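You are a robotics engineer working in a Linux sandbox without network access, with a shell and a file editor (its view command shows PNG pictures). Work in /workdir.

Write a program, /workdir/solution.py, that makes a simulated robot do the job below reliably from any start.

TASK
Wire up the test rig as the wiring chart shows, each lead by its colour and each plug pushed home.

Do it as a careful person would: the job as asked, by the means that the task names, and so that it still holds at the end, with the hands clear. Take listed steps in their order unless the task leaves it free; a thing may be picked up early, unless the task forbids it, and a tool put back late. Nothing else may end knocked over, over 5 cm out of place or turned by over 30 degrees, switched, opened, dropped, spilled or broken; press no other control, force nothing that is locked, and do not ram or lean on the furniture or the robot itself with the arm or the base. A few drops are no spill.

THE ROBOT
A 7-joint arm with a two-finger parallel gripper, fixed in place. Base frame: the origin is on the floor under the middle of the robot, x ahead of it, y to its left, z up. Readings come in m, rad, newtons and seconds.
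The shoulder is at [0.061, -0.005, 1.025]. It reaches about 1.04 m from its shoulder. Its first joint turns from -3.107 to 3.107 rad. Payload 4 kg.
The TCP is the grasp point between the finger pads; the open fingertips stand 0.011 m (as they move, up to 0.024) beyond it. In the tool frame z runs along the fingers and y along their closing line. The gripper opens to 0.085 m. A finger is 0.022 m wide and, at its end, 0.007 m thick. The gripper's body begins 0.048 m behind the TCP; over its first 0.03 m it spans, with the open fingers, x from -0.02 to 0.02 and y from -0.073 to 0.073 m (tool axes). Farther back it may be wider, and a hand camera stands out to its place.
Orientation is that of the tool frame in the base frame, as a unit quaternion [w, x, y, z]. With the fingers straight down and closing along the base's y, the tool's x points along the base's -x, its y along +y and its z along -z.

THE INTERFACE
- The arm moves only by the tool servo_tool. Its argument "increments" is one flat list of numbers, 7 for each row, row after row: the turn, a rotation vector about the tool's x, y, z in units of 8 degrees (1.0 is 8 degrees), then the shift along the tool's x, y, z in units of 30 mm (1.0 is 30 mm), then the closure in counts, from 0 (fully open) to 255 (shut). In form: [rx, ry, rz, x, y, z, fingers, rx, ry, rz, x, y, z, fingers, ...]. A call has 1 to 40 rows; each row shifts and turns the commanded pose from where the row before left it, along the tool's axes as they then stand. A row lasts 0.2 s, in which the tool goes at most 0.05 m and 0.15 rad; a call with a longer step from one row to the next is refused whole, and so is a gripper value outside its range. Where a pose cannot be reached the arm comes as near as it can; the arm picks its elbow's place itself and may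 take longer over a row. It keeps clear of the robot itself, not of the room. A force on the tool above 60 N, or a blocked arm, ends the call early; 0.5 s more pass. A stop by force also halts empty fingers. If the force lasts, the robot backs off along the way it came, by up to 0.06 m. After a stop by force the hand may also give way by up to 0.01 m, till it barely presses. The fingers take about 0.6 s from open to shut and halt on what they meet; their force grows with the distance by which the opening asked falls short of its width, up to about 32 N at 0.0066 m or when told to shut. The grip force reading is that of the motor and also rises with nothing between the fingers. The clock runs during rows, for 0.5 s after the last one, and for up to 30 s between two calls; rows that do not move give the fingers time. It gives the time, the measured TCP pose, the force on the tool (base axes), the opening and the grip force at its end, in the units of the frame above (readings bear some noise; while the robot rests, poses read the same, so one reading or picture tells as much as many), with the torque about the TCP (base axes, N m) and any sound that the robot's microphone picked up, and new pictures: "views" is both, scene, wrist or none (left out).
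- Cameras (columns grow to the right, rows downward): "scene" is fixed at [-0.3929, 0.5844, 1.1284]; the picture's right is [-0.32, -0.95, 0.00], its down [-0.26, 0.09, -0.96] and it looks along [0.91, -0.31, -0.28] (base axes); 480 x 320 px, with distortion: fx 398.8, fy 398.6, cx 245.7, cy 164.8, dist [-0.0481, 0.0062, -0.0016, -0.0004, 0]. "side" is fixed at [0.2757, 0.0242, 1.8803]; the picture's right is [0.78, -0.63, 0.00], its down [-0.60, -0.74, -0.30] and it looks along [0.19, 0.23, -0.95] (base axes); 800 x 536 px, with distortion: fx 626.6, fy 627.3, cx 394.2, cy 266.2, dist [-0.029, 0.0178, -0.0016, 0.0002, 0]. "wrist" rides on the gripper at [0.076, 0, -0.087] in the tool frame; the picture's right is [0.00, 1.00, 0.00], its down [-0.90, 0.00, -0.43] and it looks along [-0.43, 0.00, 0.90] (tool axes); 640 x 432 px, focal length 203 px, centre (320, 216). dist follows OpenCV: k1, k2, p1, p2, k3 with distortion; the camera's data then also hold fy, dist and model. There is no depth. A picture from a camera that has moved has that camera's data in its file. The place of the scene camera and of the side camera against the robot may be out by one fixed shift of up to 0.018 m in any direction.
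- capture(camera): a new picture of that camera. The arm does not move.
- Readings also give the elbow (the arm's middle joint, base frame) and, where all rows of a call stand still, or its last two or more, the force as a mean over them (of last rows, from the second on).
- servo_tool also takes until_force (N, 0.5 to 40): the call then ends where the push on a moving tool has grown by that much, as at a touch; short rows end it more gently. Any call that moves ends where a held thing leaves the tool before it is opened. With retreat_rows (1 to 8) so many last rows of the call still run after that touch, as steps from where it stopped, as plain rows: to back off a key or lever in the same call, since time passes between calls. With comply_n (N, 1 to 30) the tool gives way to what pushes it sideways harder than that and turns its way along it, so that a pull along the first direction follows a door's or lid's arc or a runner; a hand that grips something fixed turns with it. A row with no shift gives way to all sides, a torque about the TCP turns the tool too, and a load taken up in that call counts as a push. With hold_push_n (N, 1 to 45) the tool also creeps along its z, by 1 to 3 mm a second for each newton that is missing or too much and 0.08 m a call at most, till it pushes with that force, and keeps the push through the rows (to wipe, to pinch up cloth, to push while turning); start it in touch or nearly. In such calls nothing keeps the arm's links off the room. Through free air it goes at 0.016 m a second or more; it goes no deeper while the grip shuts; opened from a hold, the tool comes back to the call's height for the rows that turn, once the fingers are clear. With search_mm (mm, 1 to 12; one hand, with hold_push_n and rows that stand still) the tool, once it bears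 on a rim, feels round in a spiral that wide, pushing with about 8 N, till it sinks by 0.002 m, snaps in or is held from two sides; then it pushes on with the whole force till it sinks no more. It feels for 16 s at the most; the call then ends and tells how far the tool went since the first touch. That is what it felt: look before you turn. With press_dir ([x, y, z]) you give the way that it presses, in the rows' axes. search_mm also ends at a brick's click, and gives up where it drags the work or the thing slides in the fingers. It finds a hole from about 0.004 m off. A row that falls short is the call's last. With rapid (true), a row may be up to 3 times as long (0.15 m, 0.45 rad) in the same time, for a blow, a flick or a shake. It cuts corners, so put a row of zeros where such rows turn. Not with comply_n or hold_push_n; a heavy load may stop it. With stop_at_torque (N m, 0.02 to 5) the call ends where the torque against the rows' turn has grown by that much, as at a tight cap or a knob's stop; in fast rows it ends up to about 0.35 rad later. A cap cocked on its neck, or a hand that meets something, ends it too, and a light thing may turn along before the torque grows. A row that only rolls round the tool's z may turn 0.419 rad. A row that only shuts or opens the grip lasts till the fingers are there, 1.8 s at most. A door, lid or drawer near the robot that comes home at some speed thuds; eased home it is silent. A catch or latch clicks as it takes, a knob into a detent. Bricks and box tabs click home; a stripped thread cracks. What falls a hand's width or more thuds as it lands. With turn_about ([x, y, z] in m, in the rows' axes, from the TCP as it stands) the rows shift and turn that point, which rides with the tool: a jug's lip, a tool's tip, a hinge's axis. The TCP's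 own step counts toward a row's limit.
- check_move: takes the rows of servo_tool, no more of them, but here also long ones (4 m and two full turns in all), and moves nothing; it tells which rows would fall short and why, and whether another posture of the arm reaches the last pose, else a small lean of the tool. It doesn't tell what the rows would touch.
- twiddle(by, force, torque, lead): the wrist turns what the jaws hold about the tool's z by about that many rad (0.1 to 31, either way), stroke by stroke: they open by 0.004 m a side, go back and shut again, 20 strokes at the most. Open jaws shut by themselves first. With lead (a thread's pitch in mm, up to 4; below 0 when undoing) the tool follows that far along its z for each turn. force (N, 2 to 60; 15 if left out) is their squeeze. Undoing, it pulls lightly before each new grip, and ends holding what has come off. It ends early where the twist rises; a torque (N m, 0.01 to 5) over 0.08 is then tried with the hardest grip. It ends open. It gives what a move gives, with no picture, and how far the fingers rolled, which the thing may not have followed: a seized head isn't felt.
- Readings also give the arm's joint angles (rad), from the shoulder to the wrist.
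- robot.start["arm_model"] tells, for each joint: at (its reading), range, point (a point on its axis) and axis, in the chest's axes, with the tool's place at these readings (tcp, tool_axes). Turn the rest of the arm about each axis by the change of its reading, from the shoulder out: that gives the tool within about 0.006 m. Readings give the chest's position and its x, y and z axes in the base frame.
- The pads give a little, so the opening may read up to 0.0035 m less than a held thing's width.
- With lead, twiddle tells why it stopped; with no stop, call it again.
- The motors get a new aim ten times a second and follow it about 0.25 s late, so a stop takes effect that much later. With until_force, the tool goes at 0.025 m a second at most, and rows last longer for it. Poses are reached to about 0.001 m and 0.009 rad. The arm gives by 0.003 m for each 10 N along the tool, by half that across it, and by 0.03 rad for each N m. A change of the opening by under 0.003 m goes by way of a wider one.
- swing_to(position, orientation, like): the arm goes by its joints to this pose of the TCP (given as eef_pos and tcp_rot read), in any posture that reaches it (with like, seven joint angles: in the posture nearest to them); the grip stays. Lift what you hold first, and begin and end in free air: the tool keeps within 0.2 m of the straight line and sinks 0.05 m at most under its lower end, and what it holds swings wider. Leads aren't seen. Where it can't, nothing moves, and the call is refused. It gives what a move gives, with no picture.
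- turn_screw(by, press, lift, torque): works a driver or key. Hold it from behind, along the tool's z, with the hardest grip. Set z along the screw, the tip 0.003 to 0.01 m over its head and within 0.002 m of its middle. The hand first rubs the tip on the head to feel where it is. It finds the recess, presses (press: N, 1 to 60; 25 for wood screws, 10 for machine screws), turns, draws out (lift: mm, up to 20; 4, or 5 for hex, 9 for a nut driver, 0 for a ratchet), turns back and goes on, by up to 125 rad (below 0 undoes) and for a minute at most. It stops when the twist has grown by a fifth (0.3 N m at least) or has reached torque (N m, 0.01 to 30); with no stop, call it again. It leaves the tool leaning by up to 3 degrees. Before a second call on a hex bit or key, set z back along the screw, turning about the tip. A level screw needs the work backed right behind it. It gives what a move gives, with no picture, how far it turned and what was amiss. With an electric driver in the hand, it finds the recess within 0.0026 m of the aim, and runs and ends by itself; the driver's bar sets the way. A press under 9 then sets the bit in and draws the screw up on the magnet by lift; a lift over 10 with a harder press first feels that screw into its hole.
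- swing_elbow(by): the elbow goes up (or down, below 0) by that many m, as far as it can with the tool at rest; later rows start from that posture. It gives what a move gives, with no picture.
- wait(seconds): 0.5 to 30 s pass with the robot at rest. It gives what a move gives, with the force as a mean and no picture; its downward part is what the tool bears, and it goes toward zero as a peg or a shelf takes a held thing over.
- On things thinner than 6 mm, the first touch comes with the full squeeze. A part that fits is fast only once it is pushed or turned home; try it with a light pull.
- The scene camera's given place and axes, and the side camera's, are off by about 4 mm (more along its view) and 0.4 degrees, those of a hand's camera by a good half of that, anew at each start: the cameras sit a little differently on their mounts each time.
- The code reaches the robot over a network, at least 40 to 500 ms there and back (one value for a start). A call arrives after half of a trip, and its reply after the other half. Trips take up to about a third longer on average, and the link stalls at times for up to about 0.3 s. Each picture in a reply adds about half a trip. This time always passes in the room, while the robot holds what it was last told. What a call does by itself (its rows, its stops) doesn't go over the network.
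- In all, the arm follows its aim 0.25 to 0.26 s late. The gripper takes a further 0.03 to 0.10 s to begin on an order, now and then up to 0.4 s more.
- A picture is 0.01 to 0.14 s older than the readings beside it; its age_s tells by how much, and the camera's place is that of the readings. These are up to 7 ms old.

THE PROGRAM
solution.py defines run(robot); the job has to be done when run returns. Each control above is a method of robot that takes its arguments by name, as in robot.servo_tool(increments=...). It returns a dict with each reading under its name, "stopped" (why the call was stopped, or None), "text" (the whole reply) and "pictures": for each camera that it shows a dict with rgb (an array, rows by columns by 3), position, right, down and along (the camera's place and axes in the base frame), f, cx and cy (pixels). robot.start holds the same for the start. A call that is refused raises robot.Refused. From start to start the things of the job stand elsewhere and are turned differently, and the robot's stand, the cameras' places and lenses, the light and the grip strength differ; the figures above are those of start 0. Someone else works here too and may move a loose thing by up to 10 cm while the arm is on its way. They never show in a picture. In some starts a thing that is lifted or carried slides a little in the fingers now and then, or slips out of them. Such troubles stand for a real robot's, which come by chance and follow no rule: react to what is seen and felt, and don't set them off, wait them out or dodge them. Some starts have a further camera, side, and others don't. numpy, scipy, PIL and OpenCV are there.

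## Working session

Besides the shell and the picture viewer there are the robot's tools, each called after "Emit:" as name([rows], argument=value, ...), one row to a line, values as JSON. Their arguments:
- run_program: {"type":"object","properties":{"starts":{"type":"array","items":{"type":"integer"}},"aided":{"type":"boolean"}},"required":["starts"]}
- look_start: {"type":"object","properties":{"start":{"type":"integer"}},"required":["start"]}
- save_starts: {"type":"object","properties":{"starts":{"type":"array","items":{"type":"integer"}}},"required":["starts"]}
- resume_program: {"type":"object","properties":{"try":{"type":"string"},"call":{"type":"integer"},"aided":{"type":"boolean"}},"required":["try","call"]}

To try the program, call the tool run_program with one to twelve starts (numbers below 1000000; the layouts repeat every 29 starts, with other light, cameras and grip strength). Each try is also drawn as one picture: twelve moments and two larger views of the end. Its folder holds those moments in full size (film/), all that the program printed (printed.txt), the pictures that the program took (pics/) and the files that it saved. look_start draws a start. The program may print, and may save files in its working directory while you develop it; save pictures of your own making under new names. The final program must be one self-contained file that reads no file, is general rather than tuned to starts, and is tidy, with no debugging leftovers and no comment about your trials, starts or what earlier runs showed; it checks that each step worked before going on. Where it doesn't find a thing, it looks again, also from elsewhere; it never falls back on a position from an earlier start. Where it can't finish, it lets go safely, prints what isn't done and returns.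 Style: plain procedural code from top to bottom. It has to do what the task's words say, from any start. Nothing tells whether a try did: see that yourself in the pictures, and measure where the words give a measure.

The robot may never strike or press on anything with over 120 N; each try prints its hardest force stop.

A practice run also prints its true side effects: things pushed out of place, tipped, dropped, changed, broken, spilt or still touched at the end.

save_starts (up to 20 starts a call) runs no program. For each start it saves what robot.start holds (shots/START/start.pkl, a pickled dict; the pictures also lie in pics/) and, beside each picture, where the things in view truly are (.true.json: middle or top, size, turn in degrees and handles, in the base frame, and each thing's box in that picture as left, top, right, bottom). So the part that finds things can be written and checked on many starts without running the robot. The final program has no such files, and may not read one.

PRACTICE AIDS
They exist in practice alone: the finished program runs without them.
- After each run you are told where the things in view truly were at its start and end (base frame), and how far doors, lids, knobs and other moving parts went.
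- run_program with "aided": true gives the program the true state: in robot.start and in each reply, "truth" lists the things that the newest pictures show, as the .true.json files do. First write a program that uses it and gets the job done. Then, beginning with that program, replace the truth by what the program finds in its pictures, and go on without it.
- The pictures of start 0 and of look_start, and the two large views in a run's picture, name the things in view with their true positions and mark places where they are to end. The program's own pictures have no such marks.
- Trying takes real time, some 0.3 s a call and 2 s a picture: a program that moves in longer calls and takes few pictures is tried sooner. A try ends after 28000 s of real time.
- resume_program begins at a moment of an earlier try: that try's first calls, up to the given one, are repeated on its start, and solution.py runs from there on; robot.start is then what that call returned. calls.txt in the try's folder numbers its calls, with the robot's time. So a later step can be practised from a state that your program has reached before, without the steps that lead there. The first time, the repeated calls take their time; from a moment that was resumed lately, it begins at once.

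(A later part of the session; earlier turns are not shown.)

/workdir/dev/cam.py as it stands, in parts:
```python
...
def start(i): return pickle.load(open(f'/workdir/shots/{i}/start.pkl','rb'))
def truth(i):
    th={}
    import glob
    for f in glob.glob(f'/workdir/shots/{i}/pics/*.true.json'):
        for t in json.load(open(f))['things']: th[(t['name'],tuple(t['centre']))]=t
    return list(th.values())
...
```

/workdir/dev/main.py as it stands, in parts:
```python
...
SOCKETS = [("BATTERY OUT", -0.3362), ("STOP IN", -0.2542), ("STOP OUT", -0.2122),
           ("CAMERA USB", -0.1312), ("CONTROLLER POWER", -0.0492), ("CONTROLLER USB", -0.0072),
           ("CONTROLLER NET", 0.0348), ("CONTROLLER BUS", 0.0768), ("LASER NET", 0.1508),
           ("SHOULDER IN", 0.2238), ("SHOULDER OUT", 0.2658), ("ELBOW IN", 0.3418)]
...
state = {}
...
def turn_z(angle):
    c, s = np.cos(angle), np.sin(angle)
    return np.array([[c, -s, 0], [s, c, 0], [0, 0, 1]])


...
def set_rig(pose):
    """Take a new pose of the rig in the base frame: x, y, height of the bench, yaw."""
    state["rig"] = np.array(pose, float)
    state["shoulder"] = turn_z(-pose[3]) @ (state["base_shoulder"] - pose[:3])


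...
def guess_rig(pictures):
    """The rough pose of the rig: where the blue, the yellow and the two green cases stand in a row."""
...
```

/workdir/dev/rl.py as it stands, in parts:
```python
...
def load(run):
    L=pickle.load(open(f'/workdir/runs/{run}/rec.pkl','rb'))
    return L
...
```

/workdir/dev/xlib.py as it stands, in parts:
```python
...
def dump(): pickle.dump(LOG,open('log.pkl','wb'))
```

```bash
cd /workdir; sed -n 331,700p dev/main.py; cat dev/t1.py dev/rec.py dev/rl.py
```

```text
def shifted(pose, shift):
    return pose[0] + shift, pose[1], pose[2]


def present_pose():
    return (*tool_pose(), state["yaw"])


def set_grip(grip, rest=2, **options):
    state["grip"] = grip
    return servo(still(rest), **options)


def newest_picture():
    reply = state["reply"]
    tool = {name: reply[name] for name in ("eef_pos", "tcp_rot", "opening")}
    return {**reply["pictures"]["wrist"], "tool": tool}


def look_from(*poses, rest=2):
    move(*poses, rest=rest, views="wrist")
    return newest_picture()


def camera_pose(place, yaw, tilt):
    """The pose of the tool that puts the hand camera at this place."""
    axes = plug_axes(yaw) @ lean(tilt)
    return np.array(place) - axes @ (0.076, 0, -0.087), axes, yaw


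def swing_home():
    """Bring the arm over the bench, elbow up and all its joints in mid range."""
    place, axes, yaw = camera_pose((0.0, -0.12, 0.42), 0.0, 15 * DEG)
    to_base = turn_z(state["rig"][3])
    position = to_base @ place + state["rig"][:3]
    x, y, z, w = Rotation.from_matrix(to_base @ axes).as_quat()
    bearing = float(np.arctan2(position[1], position[0] - state["base_shoulder"][0]))
    state["reply"] = state["robot"].swing_to(position=position.tolist(), orientation=[w, x, y, z],
                                             like=[bearing, 0.1, 0.0, 1.8, 0.0, 1.0, 0.0])
    state["yaw"] = yaw
    return place, axes, yaw


# ---------------------------------------------------------------- finding the rig

def device_shares(view):
    colours = view["rgb"].astype(np.float32)
    bright = colours[colours.min(-1) > 70]
    colours = colours / (np.median(bright, 0) if len(bright) else 128)
    return {name: (paint_share(colours, name) > 0.7).astype(np.float32) for name in ("blue", "yellow", "green")}


def guess_rig(pictures):
    """The rough pose of the rig: where the blue, the yellow and the two green cases stand in a row."""
    step, low = 0.005, np.array([-0.3, -1.0, BENCH_HEIGHT + 0.065])
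    grid = plane(low, RIGHT, AHEAD, (300, 400), step)
    views = [view_of(picture, np.zeros(4)) for picture in pictures]
    shares = [device_shares(view) for view in views]
    seen = {name: cv2.GaussianBlur(sum(sample(share[name], project(view, grid))
                                       for view, share in zip(views, shares)), (0, 0), 4) for name in shares[0]}
    best = (0.0, None)
    for yaw in np.arange(-190, 10, 1.5) * DEG:
        score = 0
        for left, right, _, name in DEVICES:
            if name:
                x, y, _ = turn_z(yaw) @ ((left + right) / 2, 0.025, 0) / step
                score = score + np.sqrt(cv2.warpAffine(seen[name], np.array([[1, 0, -x], [0, 1, -y]]), (300, 400)))
        if score.max() > best[0]:
            x, y, _ = grid.reshape(-1, 3)[score.argmax()]
            best = (score.max(), np.array([x, y, BENCH_HEIGHT, yaw]))
    return best


def match_cases(picture):
    """Slide and turn the rig till its coloured cases match their colours; gives how well they do."""
    shares = device_shares(view_of(picture))

    def overlap(rig):
        view, total = view_of(picture, rig), 0.0
        for name, share in shares.items():
            cases = [device[:3] for device in DEVICES if device[3] == name]
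            depth = 0.025 if name == "green" else 0.062
            tops = silhouette(view, [corners((left, 0, top), (right, depth, top)) for left, right, top in cases])
            solids = [corners((left, 0, 0.012), (right, 0.066, top)) for left, right, top in cases]
            around = silhouette(view, solids, 8) & ~silhouette(view, solids)
            total += (share[tops].sum() - share[around].sum()) / max(tops.sum(), 200)
        return total / len(shares)

    rig = state["rig"]
    best = overlap(rig)
    for step in (0.03, 0.015, 0.008, 0.004, 0.002):
        for _ in range(6):
            tries = [rig + np.array([x, y, 0, 2.5 * yaw]) * step
                     for x, y, yaw in itertools.product((-1, 0, 1), repeat=3)]
            scores = [overlap(pose) for pose in tries]
            if max(scores) <= best:
                break
            best, rig = max(scores), tries[int(np.argmax(scores))]
    set_rig(rig)
    return best


def find_socket(view, socket, reach):
    """The pixel of a socket's dark hole in its pale rim, within reach of where it is expected."""
    step, plug = 0.00025, PLUG[LEAD_AT[socket]]
    half = (np.array(plug[3:]) + 0.001) / 2
    x, z = np.meshgrid(*(np.arange(-count, count + 1) * step for count in ((half + 0.0035) / step).astype(int)))
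    outside = np.hypot(x, z) - half[0] if plug is BARREL else np.maximum(abs(x) - half[0], abs(z) - half[1])
    hole = 1 / (1 + np.exp(outside / 0.0003))
    rim = 1 / (1 + np.exp((outside - 0.001) / 0.0003)) - hole
    hole = (hole - hole.mean()) / np.linalg.norm(hole - hole.mean())
    rim = rim - rim.mean() - hole * (hole * rim).sum()
    rim /= np.linalg.norm(rim)

    margin = int(reach / step)
    size = np.array(hole.shape[::-1]) + 2 * margin
    origin = socket_place(socket) + (UP * (size[1] - 1) - RIGHT * (size[0] - 1)) * step / 2
    face = sample(view["rgb"], project(view, plane(origin, RIGHT, -UP, size, step)), cv2.INTER_CUBIC)
    face = face.astype(np.float32).mean(-1)
    face -= face.mean()

    def match(image, pattern):
        return cv2.matchTemplate(image, pattern.astype(np.float32), cv2.TM_CCORR)

    ones = np.ones_like(hole)
    spread = match(face * face, ones) - match(face, ones) ** 2 / ones.size + 4 * ones.size
    score = (np.minimum(match(face, hole), 0) ** 2 + np.maximum(match(face, rim), 0) ** 2) / spread
    row, column = np.unravel_index(score.argmax(), score.shape)
    if score.max() < 0.55 or min(row, column) == 0 or max(row, column) == 2 * margin:
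        return None
    down, right = [(before - after) / 2 / (before + after - 2 * peak) for before, peak, after
                   in (score[row - 1:row + 2, column], score[row, column - 1:column + 2])]
    return project(view, socket_place(socket) + (RIGHT * (column + right - margin) - UP * (row + down - margin)) * step)


def fit_rig(pictures, reach):
    """Fit the rig's pose, the sockets' places and the camera's mount; gives the sockets that agree."""
    sightings = []
    for index, picture in enumerate(pictures):
        view = view_of(picture)
        shown = (~hand_mask(view, 12)).astype(np.float32)
        shown[:15], shown[-15:], shown[:, :15], shown[:, -15:] = 0, 0, 0, 0
        for socket in range(len(SOCKETS)):
            pixels = project(view, socket_place(socket) + np.array([0 * UP, RIGHT, UP]) * 0.001)
            if sample(shown, pixels[None]).min() > 0.5 and np.linalg.svd(pixels[1:] - pixels[0])[1][1] > 0.4:
                pixel = find_socket(view, socket, reach)
                if pixel is not None:
                    sightings.append((index, socket, pixel))
    if len(sightings) < 15:
        return []
    nominal = np.array([x for _, x in SOCKETS])

    def misses(guess):
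        views = [view_of(picture, guess[:4], guess[4:10]) for picture in pictures]
        found = [project(views[index], (nominal[socket] + guess[10 + socket], 0, SOCKET_HEIGHT)) - pixel
                 for index, socket, pixel in sightings]
        return np.concatenate([*found, guess[4:7] * 100, guess[7:10] * 60, guess[10:] * 400])

    fit = least_squares(misses, np.r_[state["rig"], state["mount"], np.zeros(len(SOCKETS))],
                        loss="cauchy", f_scale=0.3 + reach * 100, x_scale=0.001)
    set_rig(fit.x[:4])
    state["mount"], state["socket_x"] = fit.x[4:10], nominal + fit.x[10:]
    errors = np.linalg.norm(fit.fun[:2 * len(sightings)].reshape(-1, 2), axis=1)
    return [socket for (_, socket, _), error in zip(sightings, errors) if error < 1.2]


def survey_rig():
    """Find the rig, first roughly from afar, then by its sockets from many sides."""
    robot = state["robot"]
    pictures = list(robot.start["pictures"].values())
    for bearing in (0.0, 0.7, -0.7, None):
        score, rig = guess_rig(pictures)
        if score > 2:
            set_rig(rig)
            home = swing_home()
            pictures.append(look_from(home))
            if match_cases(pictures[-1]) > 0.35:
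                break
        if bearing is None:
            raise Trouble("the rig was not found")
        set_rig((0.55 * np.cos(bearing), 0.55 * np.sin(bearing), BENCH_HEIGHT, bearing - np.pi / 2))
        pictures = [look_from(swing_home()), robot.capture(camera="scene")["pictures"]["scene"]]

    faces = []
    for back in (0.115, 0.135, 0.10):
        for x, yaw, tilt in ((-0.13, 75, 15), (-0.22, 45, 25), (-0.30, 0, 40), (-0.27, -55, 25), (-0.12, -85, 15),
                             (0.04, -85, 15), (0.20, -55, 30), (0.29, 0, 45), (0.27, 45, 25), (0.14, 80, 10)):
            for lean_by in (tilt, tilt - 12, tilt + 12, tilt - 24):
                pose = (np.array([x, -back, 0.085]), plug_axes(yaw * DEG) @ lean(lean_by * DEG), yaw * DEG)
                if within_reach(*pose):
                    faces.append(look_from(pose, rest=3))
                    break
        fit_rig(faces, 0.010)
        fit_rig(faces, 0.004)
        agreed = fit_rig(faces, 0.002)
        if len(agreed) >= 22 and len(set(agreed)) >= 11:
            return
    raise Trouble("the sockets were not found")


# ---------------------------------------------------------------- finding plugs

def bench_map(views, layer, height):
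    """A layer of the views as a map of the bench, taken from the view that looks down most steeply."""
    size = np.round((MAP_HIGH - MAP_LOW) / MAP_STEP).astype(int)
    grid = plane(np.r_[MAP_LOW, height], RIGHT, AHEAD, size, MAP_STEP).astype(np.float32)
    layers, nearest = {}, np.full(grid.shape[:2], np.inf)
    for view in views:
        pixels = project(view, grid)
        distance = np.linalg.norm(grid - view["place"].astype(np.float32), axis=-1)
        better = (sample((~view["hidden"]).astype(np.float32), pixels) > 0.99) & (distance < nearest)
        nearest[better] = distance[better]
        for name, image in layer(view).items():
            layers[name] = np.where(better, sample(image.astype(np.float32), pixels), layers.get(name, np.float32(0)))
    return layers, np.isfinite(nearest)


def on_map(image, points):
    """The values of a map of the bench at an array of points."""
    pixels = (points[..., :2] - MAP_LOW) / MAP_STEP
    return sample(image, pixels.reshape(-1, pixels.shape[-2], 2)).reshape(points.shape[:-1])


def spot_plugs(share):
    """Likely plugs in a map of one colour, best first: a block with a cord at one end only."""
    blurred = cv2.GaussianBlur(share, (0, 0), 4.5)
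    peaks = np.argwhere((blurred > 0.6) & (blurred >= cv2.dilate(blurred, np.ones((21, 21)))) & (
        cv2.blur(share, (45, 45)) < 0.6))
    zones = [(1.0, [(x, y) for x in range(-12, 13, 4) for y in (-5, 0, 5)]),
             (0.5, [(x, 0) for x in range(-33, -17, 3)]),
             (-0.7, [(x, y) for x in range(-12, 13, 6) for y in (-16, 16)]),
             (-0.5, [(x, y) for x in (22, 26, 30, 34) for y in (-4, 0, 4)]),
             (-0.5, [(x, y) for x in (-23, -28) for y in (-9, 9)])]
    pattern = np.array([(x, y, 0) for _, zone in zones for x, y in zone]) / 1000
    weights = np.array([weight / len(zone) for weight, zone in zones for _ in zone])
    yaws = np.arange(-180, 180, 5) * DEG
    turned = np.array([pattern @ plug_axes(yaw).T for yaw in yaws])
    shifts = np.array(list(itertools.product(range(-8, 9, 2), range(-8, 9, 2), [0]))) / 1000
    soft, found = cv2.GaussianBlur(share, (0, 0), 1.2), []
    for row, column in peaks[np.argsort(-blurred[tuple(peaks.T)])][:40]:
        places = np.r_[MAP_LOW + np.array([column, row]) * MAP_STEP, 0.007] + shifts
        scores = on_map(soft, places[:, None, None] + turned) @ weights
        place, yaw = np.unravel_index(scores.argmax(), scores.shape)
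        found.append({"place": places[place], "axes": plug_axes(yaws[yaw]), "score": scores.max()})
    kept = []
    for plug in sorted(found, key=lambda plug: -plug["score"]):
        if plug["score"] > 0.7 and all(np.linalg.norm(plug["place"] - other["place"]) > 0.016 for other in kept):
            kept.append(plug)
    return kept


def outline_distance(view, solid, pixels):
    """How far pixels lie outside the outline of a convex solid; below zero inside it."""
    points = project(view, solid)
    hull = points[cv2.convexHull(points.astype(np.float32), returnPoints=False).ravel()]
    edges = np.roll(hull, -1, 0) - hull
    x, y = pixels[:, :1] - hull[:, 0], pixels[:, 1:] - hull[:, 1]
    along = np.clip((x * edges[:, 0] + y * edges[:, 1]) / ((edges ** 2).sum(1) + 1e-9), 0, 1)
    distance = np.hypot(x - along * edges[:, 0], y - along * edges[:, 1]).min(1)
    return np.where((edges[:, 0] * y - edges[:, 1] * x >= 0).all(1), -distance, distance)


def plug_solids(colour, plug, inset=0.0):
    """A plug's body (less an inset all round), boot and tip."""
    width, height, tip, tip_width, tip_height = PLUG[colour]
    half = np.array([HALF_BODY, width / 2, height / 2]) - inset
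    boot = np.array([(x, radius * np.cos(angle), radius * np.sin(angle)) for angle in np.arange(8) * np.pi / 4
                     for x, radius in ((-HALF_BODY, 0.0038), (-HALF_BODY - 0.010, 0.0026))])
    metal = corners((HALF_BODY, -tip_width / 2, -tip_height / 2), (HALF_BODY + tip, tip_width / 2, tip_height / 2))
    return [plug["place"] + solid @ plug["axes"].T for solid in (corners(-half, half), boot, metal)]


def fit_plug(views, colour, plug, slack, ignore="hidden"):
    """Fit a plug's outline to its colour in the views.

    slack is how far it may be off along and about its own axes (mm and degrees). The result's
    misfit is the share of its outline's area that disagrees with the pictures.
    """
    def moved(guess):
        return {"place": plug["place"] + plug["axes"] @ guess[:3] / 1000,
                "axes": plug["axes"] @ Rotation.from_rotvec(guess[3:6] * DEG).as_matrix()}

    def drawn(view, pixels, guess, blur):
        body, boot, metal = plug_solids(colour, moved(guess), 0.0017)
        scale = view["f"] / max((plug["place"] - view["place"]) @ view["axes"][:, 2], 0.02)
        outside = np.minimum(outline_distance(view, body, pixels) - 0.0017 * scale,
                             outline_distance(view, boot, pixels))
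        if (view["place"] - plug["place"]) @ plug["axes"][:, 0] > HALF_BODY:
            outside = np.maximum(outside, -outline_distance(view, metal, pixels))
        return 0.5 - 0.5 * np.tanh((outside - guess[6]) / blur)

    def misses(guess, patches, blur):
        return np.concatenate([2 * (drawn(view, pixels, guess, blur) - seen) for view, pixels, seen in patches]
                              + [guess / np.r_[slack, 0.15]])

    guess = np.zeros(7)
    for grow, blur in ((7, 1.6), (4, 0.9)):
        patches = []
        for view in views:
            others = np.max([share for name, share in view["share"].items() if name not in (colour, "black")], 0)
            mask = silhouette(view, plug_solids(colour, moved(guess))[:1], grow) & ~view[ignore] & (others < 0.4)
            patches.append((view, np.argwhere(mask)[:, ::-1].astype(float), view["share"][colour][mask]))
        guess = least_squares(misses, guess, args=(patches, blur), loss="soft_l1", diff_step=None,
                              max_nfev=12, x_scale=np.r_[np.minimum(slack, 3), 0.2]).x
    models = np.concatenate([drawn(view, pixels, guess, 0.9) for view, pixels, _ in patches])
    seen = np.concatenate([seen for _, _, seen in patches])
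    misfit = (np.abs(models - seen) > 0.6).sum() / models.sum() if models.sum() > 60 else 1.0
    return {**moved(guess), "misfit": misfit, "shift": guess[:6]}


def run(robot):
    model = robot.start["arm_model"]
    state.update(robot=robot, reply=robot.start, grip=0, yaw=0.0, mount=np.zeros(6), seated=set(),
                 socket_x=np.array([x for _, x in SOCKETS]), grey=np.full(3, 128.0),
                 base_shoulder=np.array(robot.start["chest position"]) + (model["point"][0][0], 0, 0))
    survey_rig()
    print(state["rig"].round(4), (state["mount"]*1000).round(2), ((state["socket_x"]-[x for _, x in SOCKETS])*1000).round(2))
    views = [read_bench(look_from(camera_pose((x, -0.11, 0.31), 0.0, 0.0))) for x in (0.22, -0.22)]
    maps, seen = bench_map(views, lambda view: view["share"], 0.008)
    for colour in CHART:
        for plug in spot_plugs(maps[colour])[:1]:
            yaw = yaw_of(plug["axes"][:, 0]); d = plug["axes"][:, 0]; side = plug["axes"][:, 1] * -np.sign(plug["axes"][1, 1])
            poses = [camera_pose(plug["place"] + UP * 0.2 - d * 0.02 + side * 0.07, yaw, 20 * DEG), camera_pose(plug["place"] + UP * 0.2, yaw, 20 * DEG)]
            if all(within_reach(*p) for p in poses):
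                near = [read_bench(look_from(p)) for p in poses]
                fit = fit_plug(near, colour, plug, (10, 10, 5, 8, 10, 15))
                base = turn_z(state["rig"][3]) @ (fit["place"] + fit["axes"][:, 0] * (PLUG[colour][2] - 0.01) / 2) + state["rig"][:3]
                print(colour, round(plug["score"], 2), plug["place"].round(3), base.round(4), fit["shift"].round(1), round(fit["misfit"], 3))


# ---- development recorder
import pickle as _pickle, time as _time, traceback as _tb
_run = run
class _Rec:
    def __init__(self, robot):
        self._r = robot; self.start = robot.start; self.Refused = robot.Refused; self.log = [("start", {}, self._pack(robot.start), {})]
    def _pack(self, r):
        r = dict(r)
        r["pictures"] = {c: {**p, "rgb": cv2.imencode(".png", p["rgb"])[1]} for c, p in (r.get("pictures") or {}).items()}
        return r
    def __getattr__(self, name):
        def call(**kw):
            snap = {k: _pickle.loads(_pickle.dumps(state.get(k))) for k in ("rig", "mount", "socket_x", "seated", "yaw", "grey", "grip")}
            import sys
            f = sys._getframe(1); names = []
            while f and f.f_code.co_name != "run": names.append(f.f_code.co_name); f = f.f_back
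            snap["where"] = names[::-1]
            try: r = getattr(self._r, name)(**kw)
            except self.Refused as e:
                self.log.append((name, kw, {"refused": str(e)}, snap)); raise
            self.log.append((name, kw, self._pack(r), snap))
            return r
        return call
def run(robot):
    rec = _Rec(robot); t = _time.time(); c = _time.process_time()
    state["log"] = rec.log
    try: _run(rec)
    finally:
        _pickle.dump(rec.log, open("rec.pkl", "wb"))
        print("real %.0f s, cpu %.0f s" % (_time.time() - t, _time.process_time() - c))
import pickle,cv2,numpy as np,sys
import main as M
from main import *
np.set_printoptions(precision=3,suppress=True,linewidth=170)
def load(run):
    L=pickle.load(open(f'/workdir/runs/{run}/rec.pkl','rb'))
    return L
def pic(L,i,cam='wrist'):
    r=L[i][2];p=dict(r['pictures'][cam]);p['rgb']=cv2.imdecode(p['rgb'],cv2.IMREAD_COLOR)
    if cam=='wrist' and i>0: p['tool']={k:r[k] for k in("eef_pos","tcp_rot","opening")}
    return p
def restore(L,i):
    s=L[0][2]
    state.update(reply=s,grip=0,yaw=0.,mount=np.zeros(6),seated=set(),socket_x=np.array([x for _,x in SOCKETS]),grey=np.full(3,128.),base_shoulder=np.array(s["chest position"])+(s['arm_model']["point"][0][0],0,0))
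    for k,v in L[i][3].items():
        if v is not None and k!='where': state[k]=v
    if 'rig' in state:set_rig(state['rig'])
    if 'eef_pos' in L[i][2]: state['reply']=L[i][2]
def pics(L): return [i for i,l in enumerate(L) if 'wrist' in l[2].get('pictures',{})]
def save(name,im): cv2.imwrite('/workdir/v/'+name,np.ascontiguousarray(im[...,::-1]) if im.ndim==3 else im)
def edge(im,mask,col):
    m=mask.astype('u1');im[(m>0)&(cv2.erode(m,np.ones((3,3)))==0)]=col
```

View /workdir/start0/pics/000_side.png

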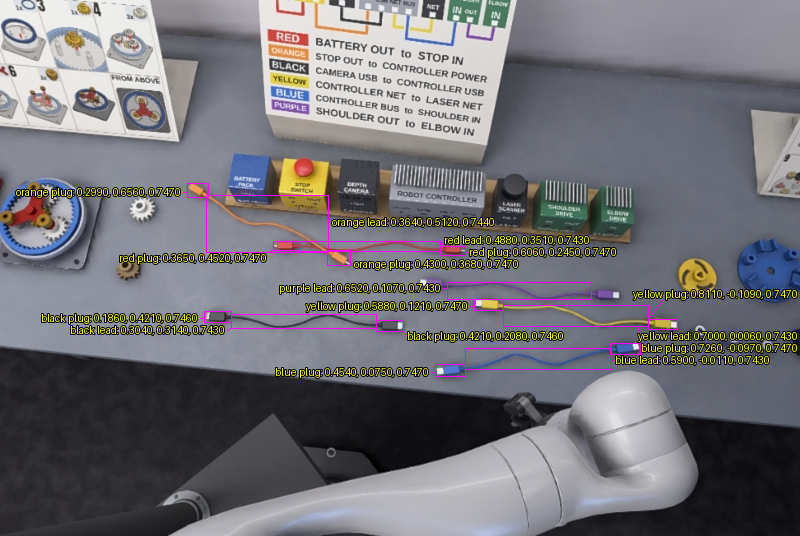

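```bash
cd /workdir; cat dev/cam.py; ls runs/007_start0 runs/007_start0/*/ | head -60; cat shots/1/pics/*wrist*.true.json 2>/dev/null | head -c 1500; ls shots/1 shots/1/pics
```

```text
import numpy as np, cv2, pickle, json
def project(pic, P):
    P=np.asarray(P,float)
    d=P-np.asarray(pic['position'])
    z=d@np.asarray(pic['along']); x=d@np.asarray(pic['right'])/z; y=d@np.asarray(pic['down'])/z
    if pic.get('dist') is not None:
        k1,k2,p1,p2,k3=pic['dist']; r2=x*x+y*y; g=1+k1*r2+k2*r2**2+k3*r2**3
        x,y=x*g+2*p1*x*y+p2*(r2+2*x*x), y*g+p1*(r2+2*y*y)+2*p2*x*y
    return np.stack([pic['cx']+pic['f']*x, pic['cy']+pic.get('fy',pic['f'])*y],-1), z
def ray(pic, uv):
    uv=np.asarray(uv,float)
    x=(uv[...,0]-pic['cx'])/pic['f']; y=(uv[...,1]-pic['cy'])/pic.get('fy',pic['f'])
    if pic.get('dist') is not None:
        k1,k2,p1,p2,k3=pic['dist']; x0,y0=x,y
        for _ in range(10):
            r2=x*x+y*y; g=1+k1*r2+k2*r2**2+k3*r2**3
            x,y=(x0-2*p1*x*y-p2*(r2+2*x*x))/g,(y0-p1*(r2+2*y*y)-2*p2*x*y)/g
    return x[...,None]*np.asarray(pic['right'])+y[...,None]*np.asarray(pic['down'])+np.asarray(pic['along'])
def onz(pic,uv,z):
    r=ray(pic,uv); p=np.asarray(pic['position'])
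    return p+r*((z-p[2])/r[...,2])[...,None]
def warp(pic,o,a,b,w,h,res,interp=cv2.INTER_CUBIC):
    j,i=np.meshgrid(np.arange(w),np.arange(h))
    P=np.asarray(o)+j[...,None]*res*np.asarray(a)+i[...,None]*res*np.asarray(b)
    uv,z=project(pic,P); uv[z<=0]=-10
    return cv2.remap(pic['rgb'],uv[...,0].astype('f4'),uv[...,1].astype('f4'),interp)
def start(i): return pickle.load(open(f'/workdir/shots/{i}/start.pkl','rb'))
def truth(i):
    th={}
    import glob
    for f in glob.glob(f'/workdir/shots/{i}/pics/*.true.json'):
        for t in json.load(open(f))['things']: th[(t['name'],tuple(t['centre']))]=t
    return list(th.values())
def save(name,im): cv2.imwrite('/workdir/v/'+name,np.ascontiguousarray(im[...,::-1]) if im.ndim==3 else im)
runs/007_start0:
calls.txt
film
film.png
pics
printed.txt
rec.pkl
solution.py

runs/007_start0/film/:
00_0s.png
01_10s.png
02_16s.png
03_22s.png
04_27s.png
05_35s.png
06_49s.png
07_55s.png
08_63s.png
09_68s.png
10_74s.png
11_78s.png

runs/007_start0/pics/:
000_scene.json
000_scene.png
000_side.json
000_side.png
000_wrist.json
000_wrist.png
003_wrist.json
003_wrist.png
004_wrist.json
004_wrist.png
006_wrist.json
006_wrist.png
007_wrist.json
007_wrist.png
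009_wrist.json
009_wrist.png
010_wrist.json
010_wrist.png
012_wrist.json
012_wrist.png
013_wrist.json
013_wrist.png
014_wrist.json
014_wrist.png
016_wrist.json
016_wrist.png
017_wrist.json
017_wrist.png
019_wrist.json
019_wrist.png
020_wrist.json
020_wrist.png
022_wrist.json
022_wrist.png
023_wrist.json
023_wrist.png
{"time_s": 0.0, "things": [{"name": "red lead", "centre": [0.478, 0.197, 0.743], "corners": [[0.477, 0.333, 0.747], [0.478, 0.061, 0.747], [0.478, 0.061, 0.747], [0.477, 0.333, 0.747]], "top_z": 0.747, "box": [502, 202, 636, 213]}, {"name": "red plug", "centre": [0.477, 0.356, 0.747], "size": [0.014, 0.014, 0.05], "yaw": 0.0, "tilt": 90, "foot_top_z": [0.74, 0.754], "box": [634, 204, 640, 211]}, {"name": "red plug", "centre": [0.478, 0.038, 0.747], "size": [0.014, 0.014, 0.05], "yaw": -180.0, "tilt": 90, "foot_top_z": [0.74, 0.754], "box": [476, 204, 502, 212]}, {"name": "orange lead", "centre": [0.514, 0.011, 0.743], "corners": [[0.508, 0.146, 0.747], [0.52, -0.125, 0.747], [0.52, -0.125, 0.747], [0.508, 0.146, 0.747]], "top_z": 0.747, "box": [406, 216, 535, 228]}, {"name": "orange plug", "centre": [0.507, 0.169, 0.747], "size": [0.014, 0.014, 0.05], "yaw": 2.0, "tilt": 90, "foot_top_z": [0.74, 0.754], "box": [535, 216, 560, 225]}, {"name": "orange plug", "centre": [0.521, -0.148, 0.747], "size": [0.014, 0.014, 0.05], "yaw": -178.0, "tilt": 90, "foot_top_z": [0.74, 0.754], "box": [381, 222, 406, 231]}, {"name": "black lead", "centre": [0.271, 0.109, 0.743], "corners": [[0.267, 0.245, 0.746], [0.275, -0.027, 0.746], [0.275, -0.027, 0.746], [0.267, 0.245, 0.746]], "top_z": 0.746, "box": [495, 76, 640, 100]}, {"name": "black plug", "centre": [0.267, 0.267, 0.746], "size": [0.018, 0.012, 0.049], "yaw": 2.0, "tilt": 90, "foot_top_z": [0.74, 0.752]}, {"name": "black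 plug", "centreshots/1:
pics
start.pkl

shots/1/pics:
000_scene.json
000_scene.png
000_scene.true.json
000_side.json
000_side.png
000_side.true.json
000_wrist.json
000_wrist.png
000_wrist.true.json
```

```bash
cd /workdir/dev; cat stat.py; python3 -c "
import pickle;r=pickle.load(open('rigs.pkl','rb'));print(type(r),len(r));print(r if len(r)<3 else list(r.items())[:4] if isinstance(r,dict) else r[:4])"; cat ../runs/007_start0/printed.txt; cat ../runs/007_start0/calls.txt | head -30; ls ../runs/007_start0/pics | grep true | head -3
```

```text
import pickle,json,numpy as np,collections
names=collections.Counter()
for i in range(40):
    s=pickle.load(open(f'shots/{i}/start.pkl','rb'))
    th={}
    for c in s['pictures']:
        for t in json.load(open(f'shots/{i}/pics/000_{c}.true.json'))['things']:
            th[(t['name'],tuple(t['centre']))]=t
    for k in th: names[k[0]]+=1
    z=[t['foot_top_z'][0] for t in th.values() if 'foot_top_z' in t]
    c=np.mean([t['centre'] for t in th.values() if 'lead' in t['name']],0)
    print(i,[(k,p['rgb'].shape[1],round(p['f'])) for k,p in s['pictures'].items()],s['eef_pos'],s['tcp_rot'],s['chest position'],min(z),max(z),c.round(2),np.round(s['pictures']['scene']['position'],2))
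print(names)
<class 'dict'> 29
[(0, (np.float64(0.6000000000000008), np.float64(0.3400000000000012), np.float64(0.7504915783575618))), (1, (np.float64(0.5650000000000006), np.float64(-0.08999999999999919), np.float64(0.0))), (2, (np.float64(0.5300000000000007), np.float64(0.40500000000000114), np.float64(0.767944870877505))), (3, (np.float64(0.5700000000000007), np.float64(-0.08999999999999919), np.float64(-0.017453292519943295)))]
[ 0.605   0.3212  0.7402 -0.7859] [-0.45 -2.79 -3.18  0.04  2.39  4.33] [-0.11  0.06 -0.02  0.18  0.15 -0.16  0.09  0.04 -0.   -0.08 -0.09 -0.05]
red 1.46 [ 0.055 -0.052  0.007] [0.6066 0.2453 0.7481] [-0.2 -0.5  1.   3.8  1.4 -1.7] 0.0
orange 1.11 [-0.154 -0.092  0.007] [0.43   0.3685 0.7473] [-3.5  0.2  0.1  2.5  4.2  0. ] 0.005
black 1.4 [-0.047 -0.207  0.007] [0.4209 0.2083 0.7417] [-2.9 -2.8 -5.4 -3.4 -2.1 -1. ] 0.089
yellow 1.47 [ 0.45  -0.156  0.007] [ 0.811  -0.1082  0.7482] [-2.1 -1.7  1.   4.7  0.3 -0.8] 0.003
blue 1.48 [ 0.38  -0.21   0.007] [ 0.7254 -0.0956  0.747 ] [-1.5  0.5 -0.2  4.2 -0.4  2.9] 0.001
purple 1.48 [ 0.343 -0.113  0.007] [ 0.7686 -0.0014  0.7465] [-0.7  0.6 -0.6  4.3 -0.   2.1] 0.001
real 65 s, cpu 6 s
1 10.3 s swing_to
2 11.6 s servo_tool
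3 15.9 s servo_tool
4 18.6 s servo_tool
5 21.5 s servo_tool
6 25.0 s servo_tool
7 27.4 s servo_tool
8 29.6 s servo_tool
9 32.2 s servo_tool
10 35.4 s servo_tool
11 38.6 s servo_tool
12 41.5 s servo_tool
13 45.6 s servo_tool
14 49.2 s servo_tool
15 53.5 s servo_tool
16 55.3 s servo_tool
17 58.2 s servo_tool
18 59.9 s servo_tool
19 62.7 s servo_tool
20 64.4 s servo_tool
21 68.4 s servo_tool
22 70.1 s servo_tool
23 72.5 s servo_tool
24 74.2 s servo_tool
25 76.1 s servo_tool
26 77.9 s servo_tool
```

```bash
cd /workdir/dev; cat > lay.py <<'E'
import numpy as np,pickle,cv2
import cam
from main import *
import main as M
out={}
for i in range(29):
    s=cam.start(i)
    state.update(reply=s,mount=np.zeros(6),seated=set(),socket_x=np.array([x for _,x in SOCKETS]),base_shoulder=np.array(s["chest position"])+(s['arm_model']["point"][0][0],0,0))
    sc,rig=guess_rig(list(s['pictures'].values()))
    rig[3]=round(rig[3]/(np.pi/4))*np.pi/4
    set_rig(rig)
    P=[]
    for t in cam.truth(i):
        p=turn_z(-rig[3])@(np.array(t['centre'])-rig[:3])
        P.append((t['name'],p,t))
    out[i]=(rig,state['shoulder'].copy(),P)
pickle.dump(out,open('lay.pkl','wb'))
E
python3 lay.py; cat > lay2.py <<'E'
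import numpy as np,pickle,cv2
from main import *
out=pickle.load(open('lay.pkl','rb'))
col={'red':(255,0,0),'orange':(255,140,0),'black':(0,0,0),'yellow':(200,200,0),'blue':(0,0,255),'purple':(160,0,200)}
S=330
tiles=[]
for i,(rig,sh,P) in out.items():
    im=np.full((150,400,3),255,np.uint8)
    f=lambda p:(int(200+p[0]*S),int(35-p[1]*S))
    cv2.rectangle(im,f((-.395,-.012)),f((.395,.095)),(150,150,150),1)
    cv2.line(im,f((-.6,-.31)),f((.6,-.31)),(200,200,200),1)
    cv2.circle(im,f((sh[0],-.33)),3,(0,0,0),-1)
    for n,p,t in P:
        c=n.split()[0]
        if 'lead' in n:
            a,b=[turn_z(-rig[3])@(np.array(q)-rig[:3]) for q in t['corners'][:2]]
            cv2.line(im,f(a),f(b),col[c],1,cv2.LINE_AA)
        elif 'plug' in n: cv2.circle(im,f(p),3,col[c],-1)
    cv2.putText(im,f"{i} sh {sh[0]:.2f} {sh[1]:.2f} {sh[2]:.2f}",(2,12),0,.4,(0,0,0))
    cv2.rectangle(im,(0,0),(399,149),(0,0,0),1)
    tiles.append(im)
tiles+= [tiles[0]*0+255]*3
im=np.vstack([np.hstack(tiles[k*4:k*4+4]) for k in range(8)])
cv2.imwrite('../v/a.png',im[...,::-1])
E
python3 lay2.py
```

```text
(no output)
```

View /workdir/v/a.png

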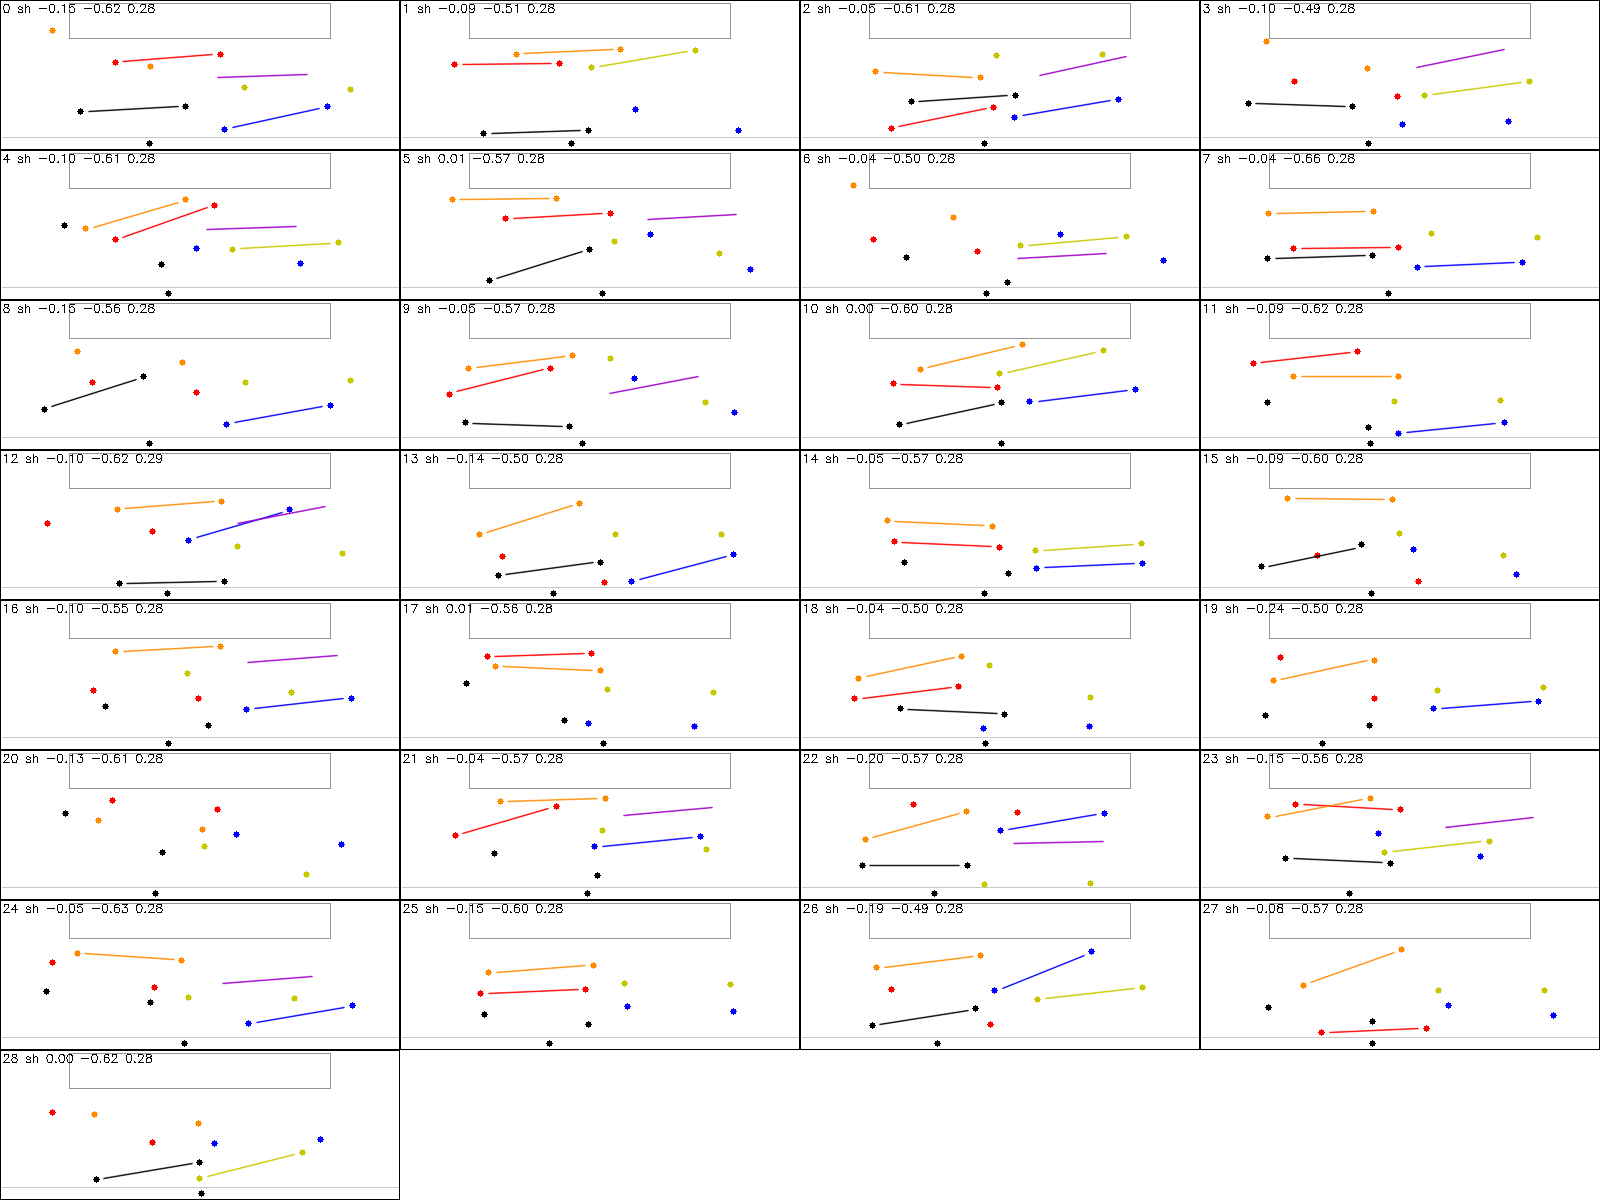

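```bash
cd /workdir; ls runs/005_start3/film runs/005_start3/pics | grep -v json; python3 -c "
import cv2,glob,numpy as np
f=sorted(glob.glob('runs/005_start3/film/*.png'))
ims=[cv2.imread(x) for x in f];print(ims[0].shape)
w=sorted(glob.glob('runs/005_start3/pics/*wrist.png'))
ws=[cv2.imread(x) for x in w[-4:]]
cv2.imwrite('v/a.png',np.vstack([np.hstack(ws[:2]),np.hstack(ws[2:])]))
"; python3 -c "
import sys;sys.path.insert(0,'dev')
import cam,numpy as np
s=cam.start(3);print(s['arm_model']);print(s.keys())"
```

```text
runs/005_start3/film:
00_0s.png
01_8s.png
02_18s.png
03_25s.png
04_36s.png
05_43s.png
06_57s.png
07_63s.png
08_75s.png
09_80s.png
10_92s.png
11_95s.png

runs/005_start3/pics:
059_wrist.png
085_wrist.png
096_wrist.png
(400, 640, 3)
{'at': [-0.92764, 0.0569, 0.0377, 1.54915, -0.00227, 1.53537, -2.17625], 'range': [[-3.05433, 3.05433], [-2.19911, 2.19911], [-3.05433, 3.05433], [0.03491, 2.53073], [-3.05433, 3.05433], [-2.04204, 2.04204], [-3.05433, 3.05433]], 'point': [[0.06, 0.0, -0.1284], [0.0557, -0.0032, 0.0], [0.0578, -0.0166, 0.21], [0.0702, -0.0226, 0.4201], [0.194, -0.1902, 0.4127], [0.2544, -0.2772, 0.409], [0.2545, -0.2771, 0.2415]], 'axis': [[0.0, 0.0, 1.0], [0.8002, 0.5997, 0.0], [-0.0341, 0.0455, -0.9984], [0.8223, 0.5691, -0.0021], [-0.5687, 0.8218, 0.0353], [0.8223, 0.5691, 0.0001], [-0.0001, 0.0, 1.0]], 'slides': [False, False, False, False, False, False, False], 'tcp': [0.2545, -0.2771, 0.0995], 'tool_axes': [[-1.0, 0.0, -0.0001], [0.0, 1.0, 0.0], [0.0001, 0.0, -1.0]]}
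dict_keys(['stopped', 'text', 'time', 'eef_pos', 'tcp_rot', 'wrist_force', 'moment', 'opening', 'finger_force', 'joint angles', 'elbow', 'chest position', 'chest axes', 'pictures', 'arm_model'])Traceback (most recent call last):
  File "<string>", line 7, in <module>
    cv2.imwrite('v/a.png',np.vstack([np.hstack(ws[:2]),np.hstack(ws[2:])]))
                          ~~~~~~~~~^^^^^^^^^^^^^^^^^^^^^^^^^^^^^^^^^^^^^^^
    return _nx.concatenate(arrs, 0, dtype=dtype, casting=casting)
           ~~~~~~~~~~~~~~~^^^^^^^^^^^^^^^^^^^^^^^^^^^^^^^^^^^^^^^
ValueError: all the input array dimensions except for the concatenation axis must match exactly, but along dimension 1, the array at index 0 has size 1280 and the array at index 1 has size 640
```

View /workdir/v/a.png

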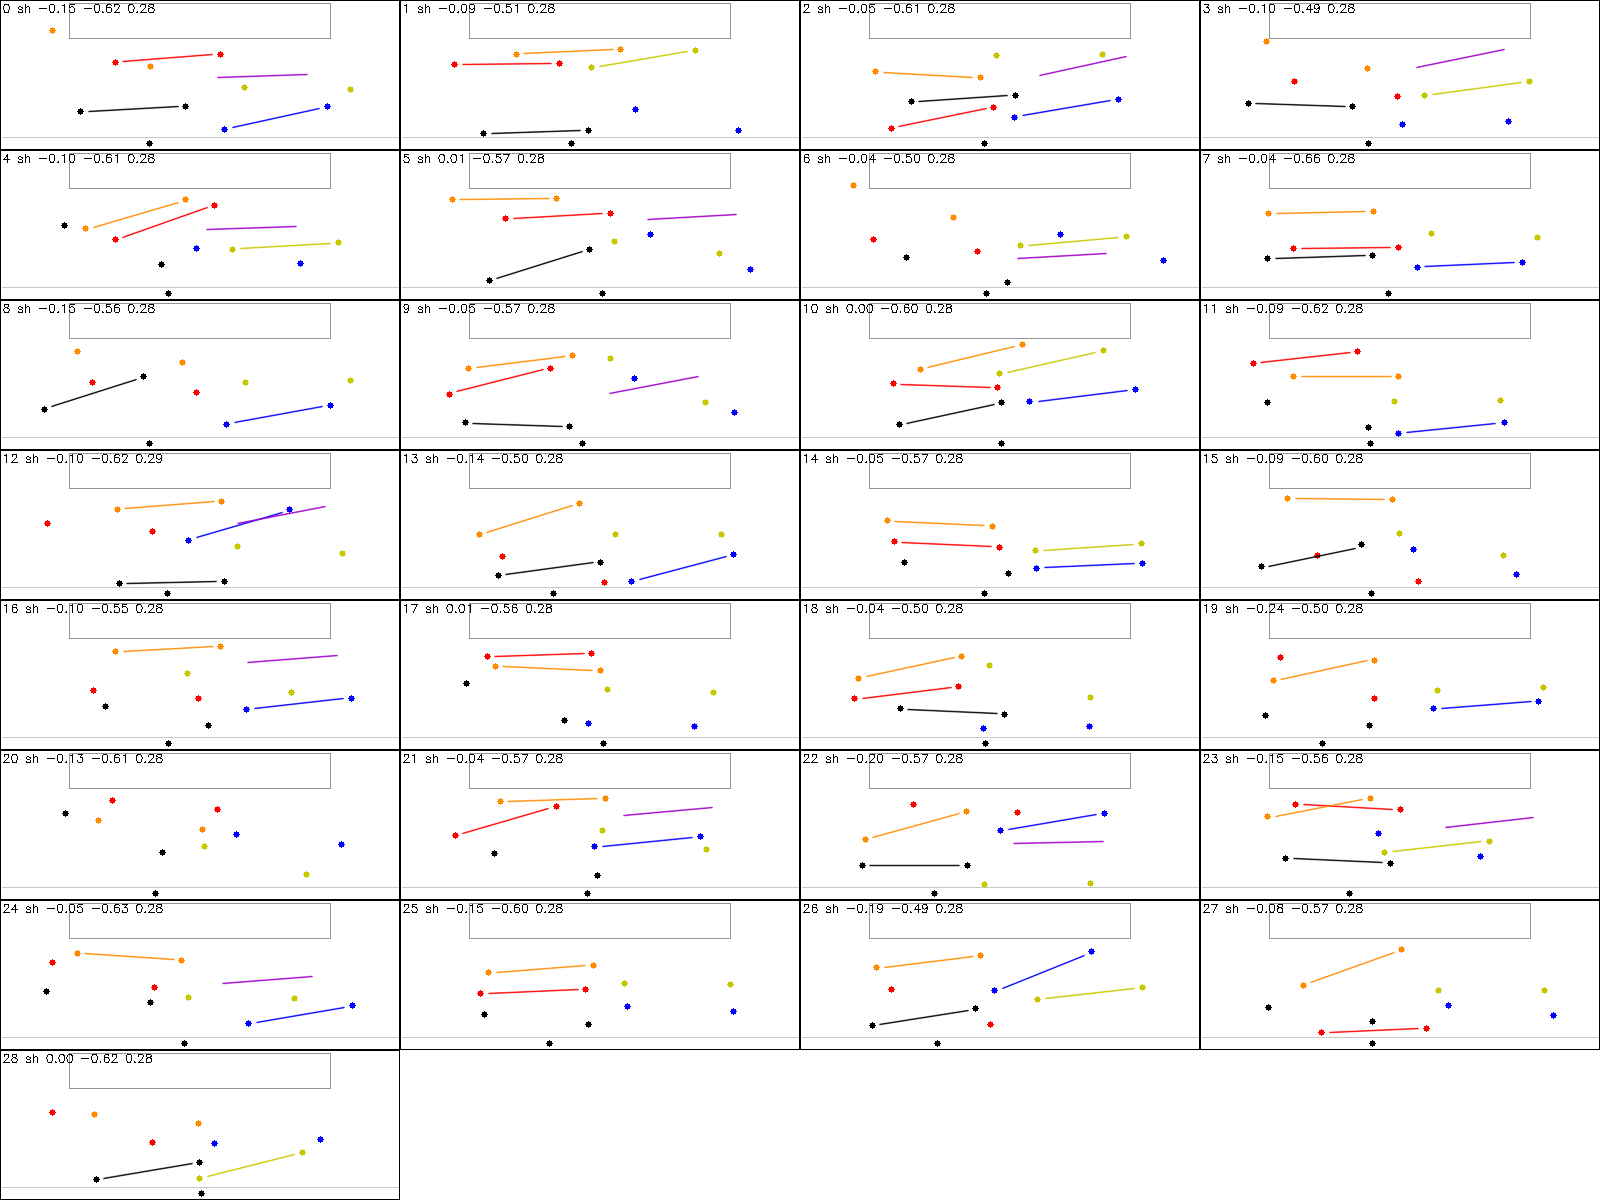

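```bash
cd /workdir; python3 -c "
import cv2,glob,numpy as np
w=sorted(glob.glob('runs/005_start3/pics/*wrist.png'))
ws=[cv2.imread(x) for x in w]+[cv2.resize(cv2.imread('runs/005_start3/film/11_95s.png'),(640,432))]
cv2.imwrite('v/a.png',np.vstack([np.hstack(ws[:2]),np.hstack(ws[2:])]))
"
```

```text
(no output)
```

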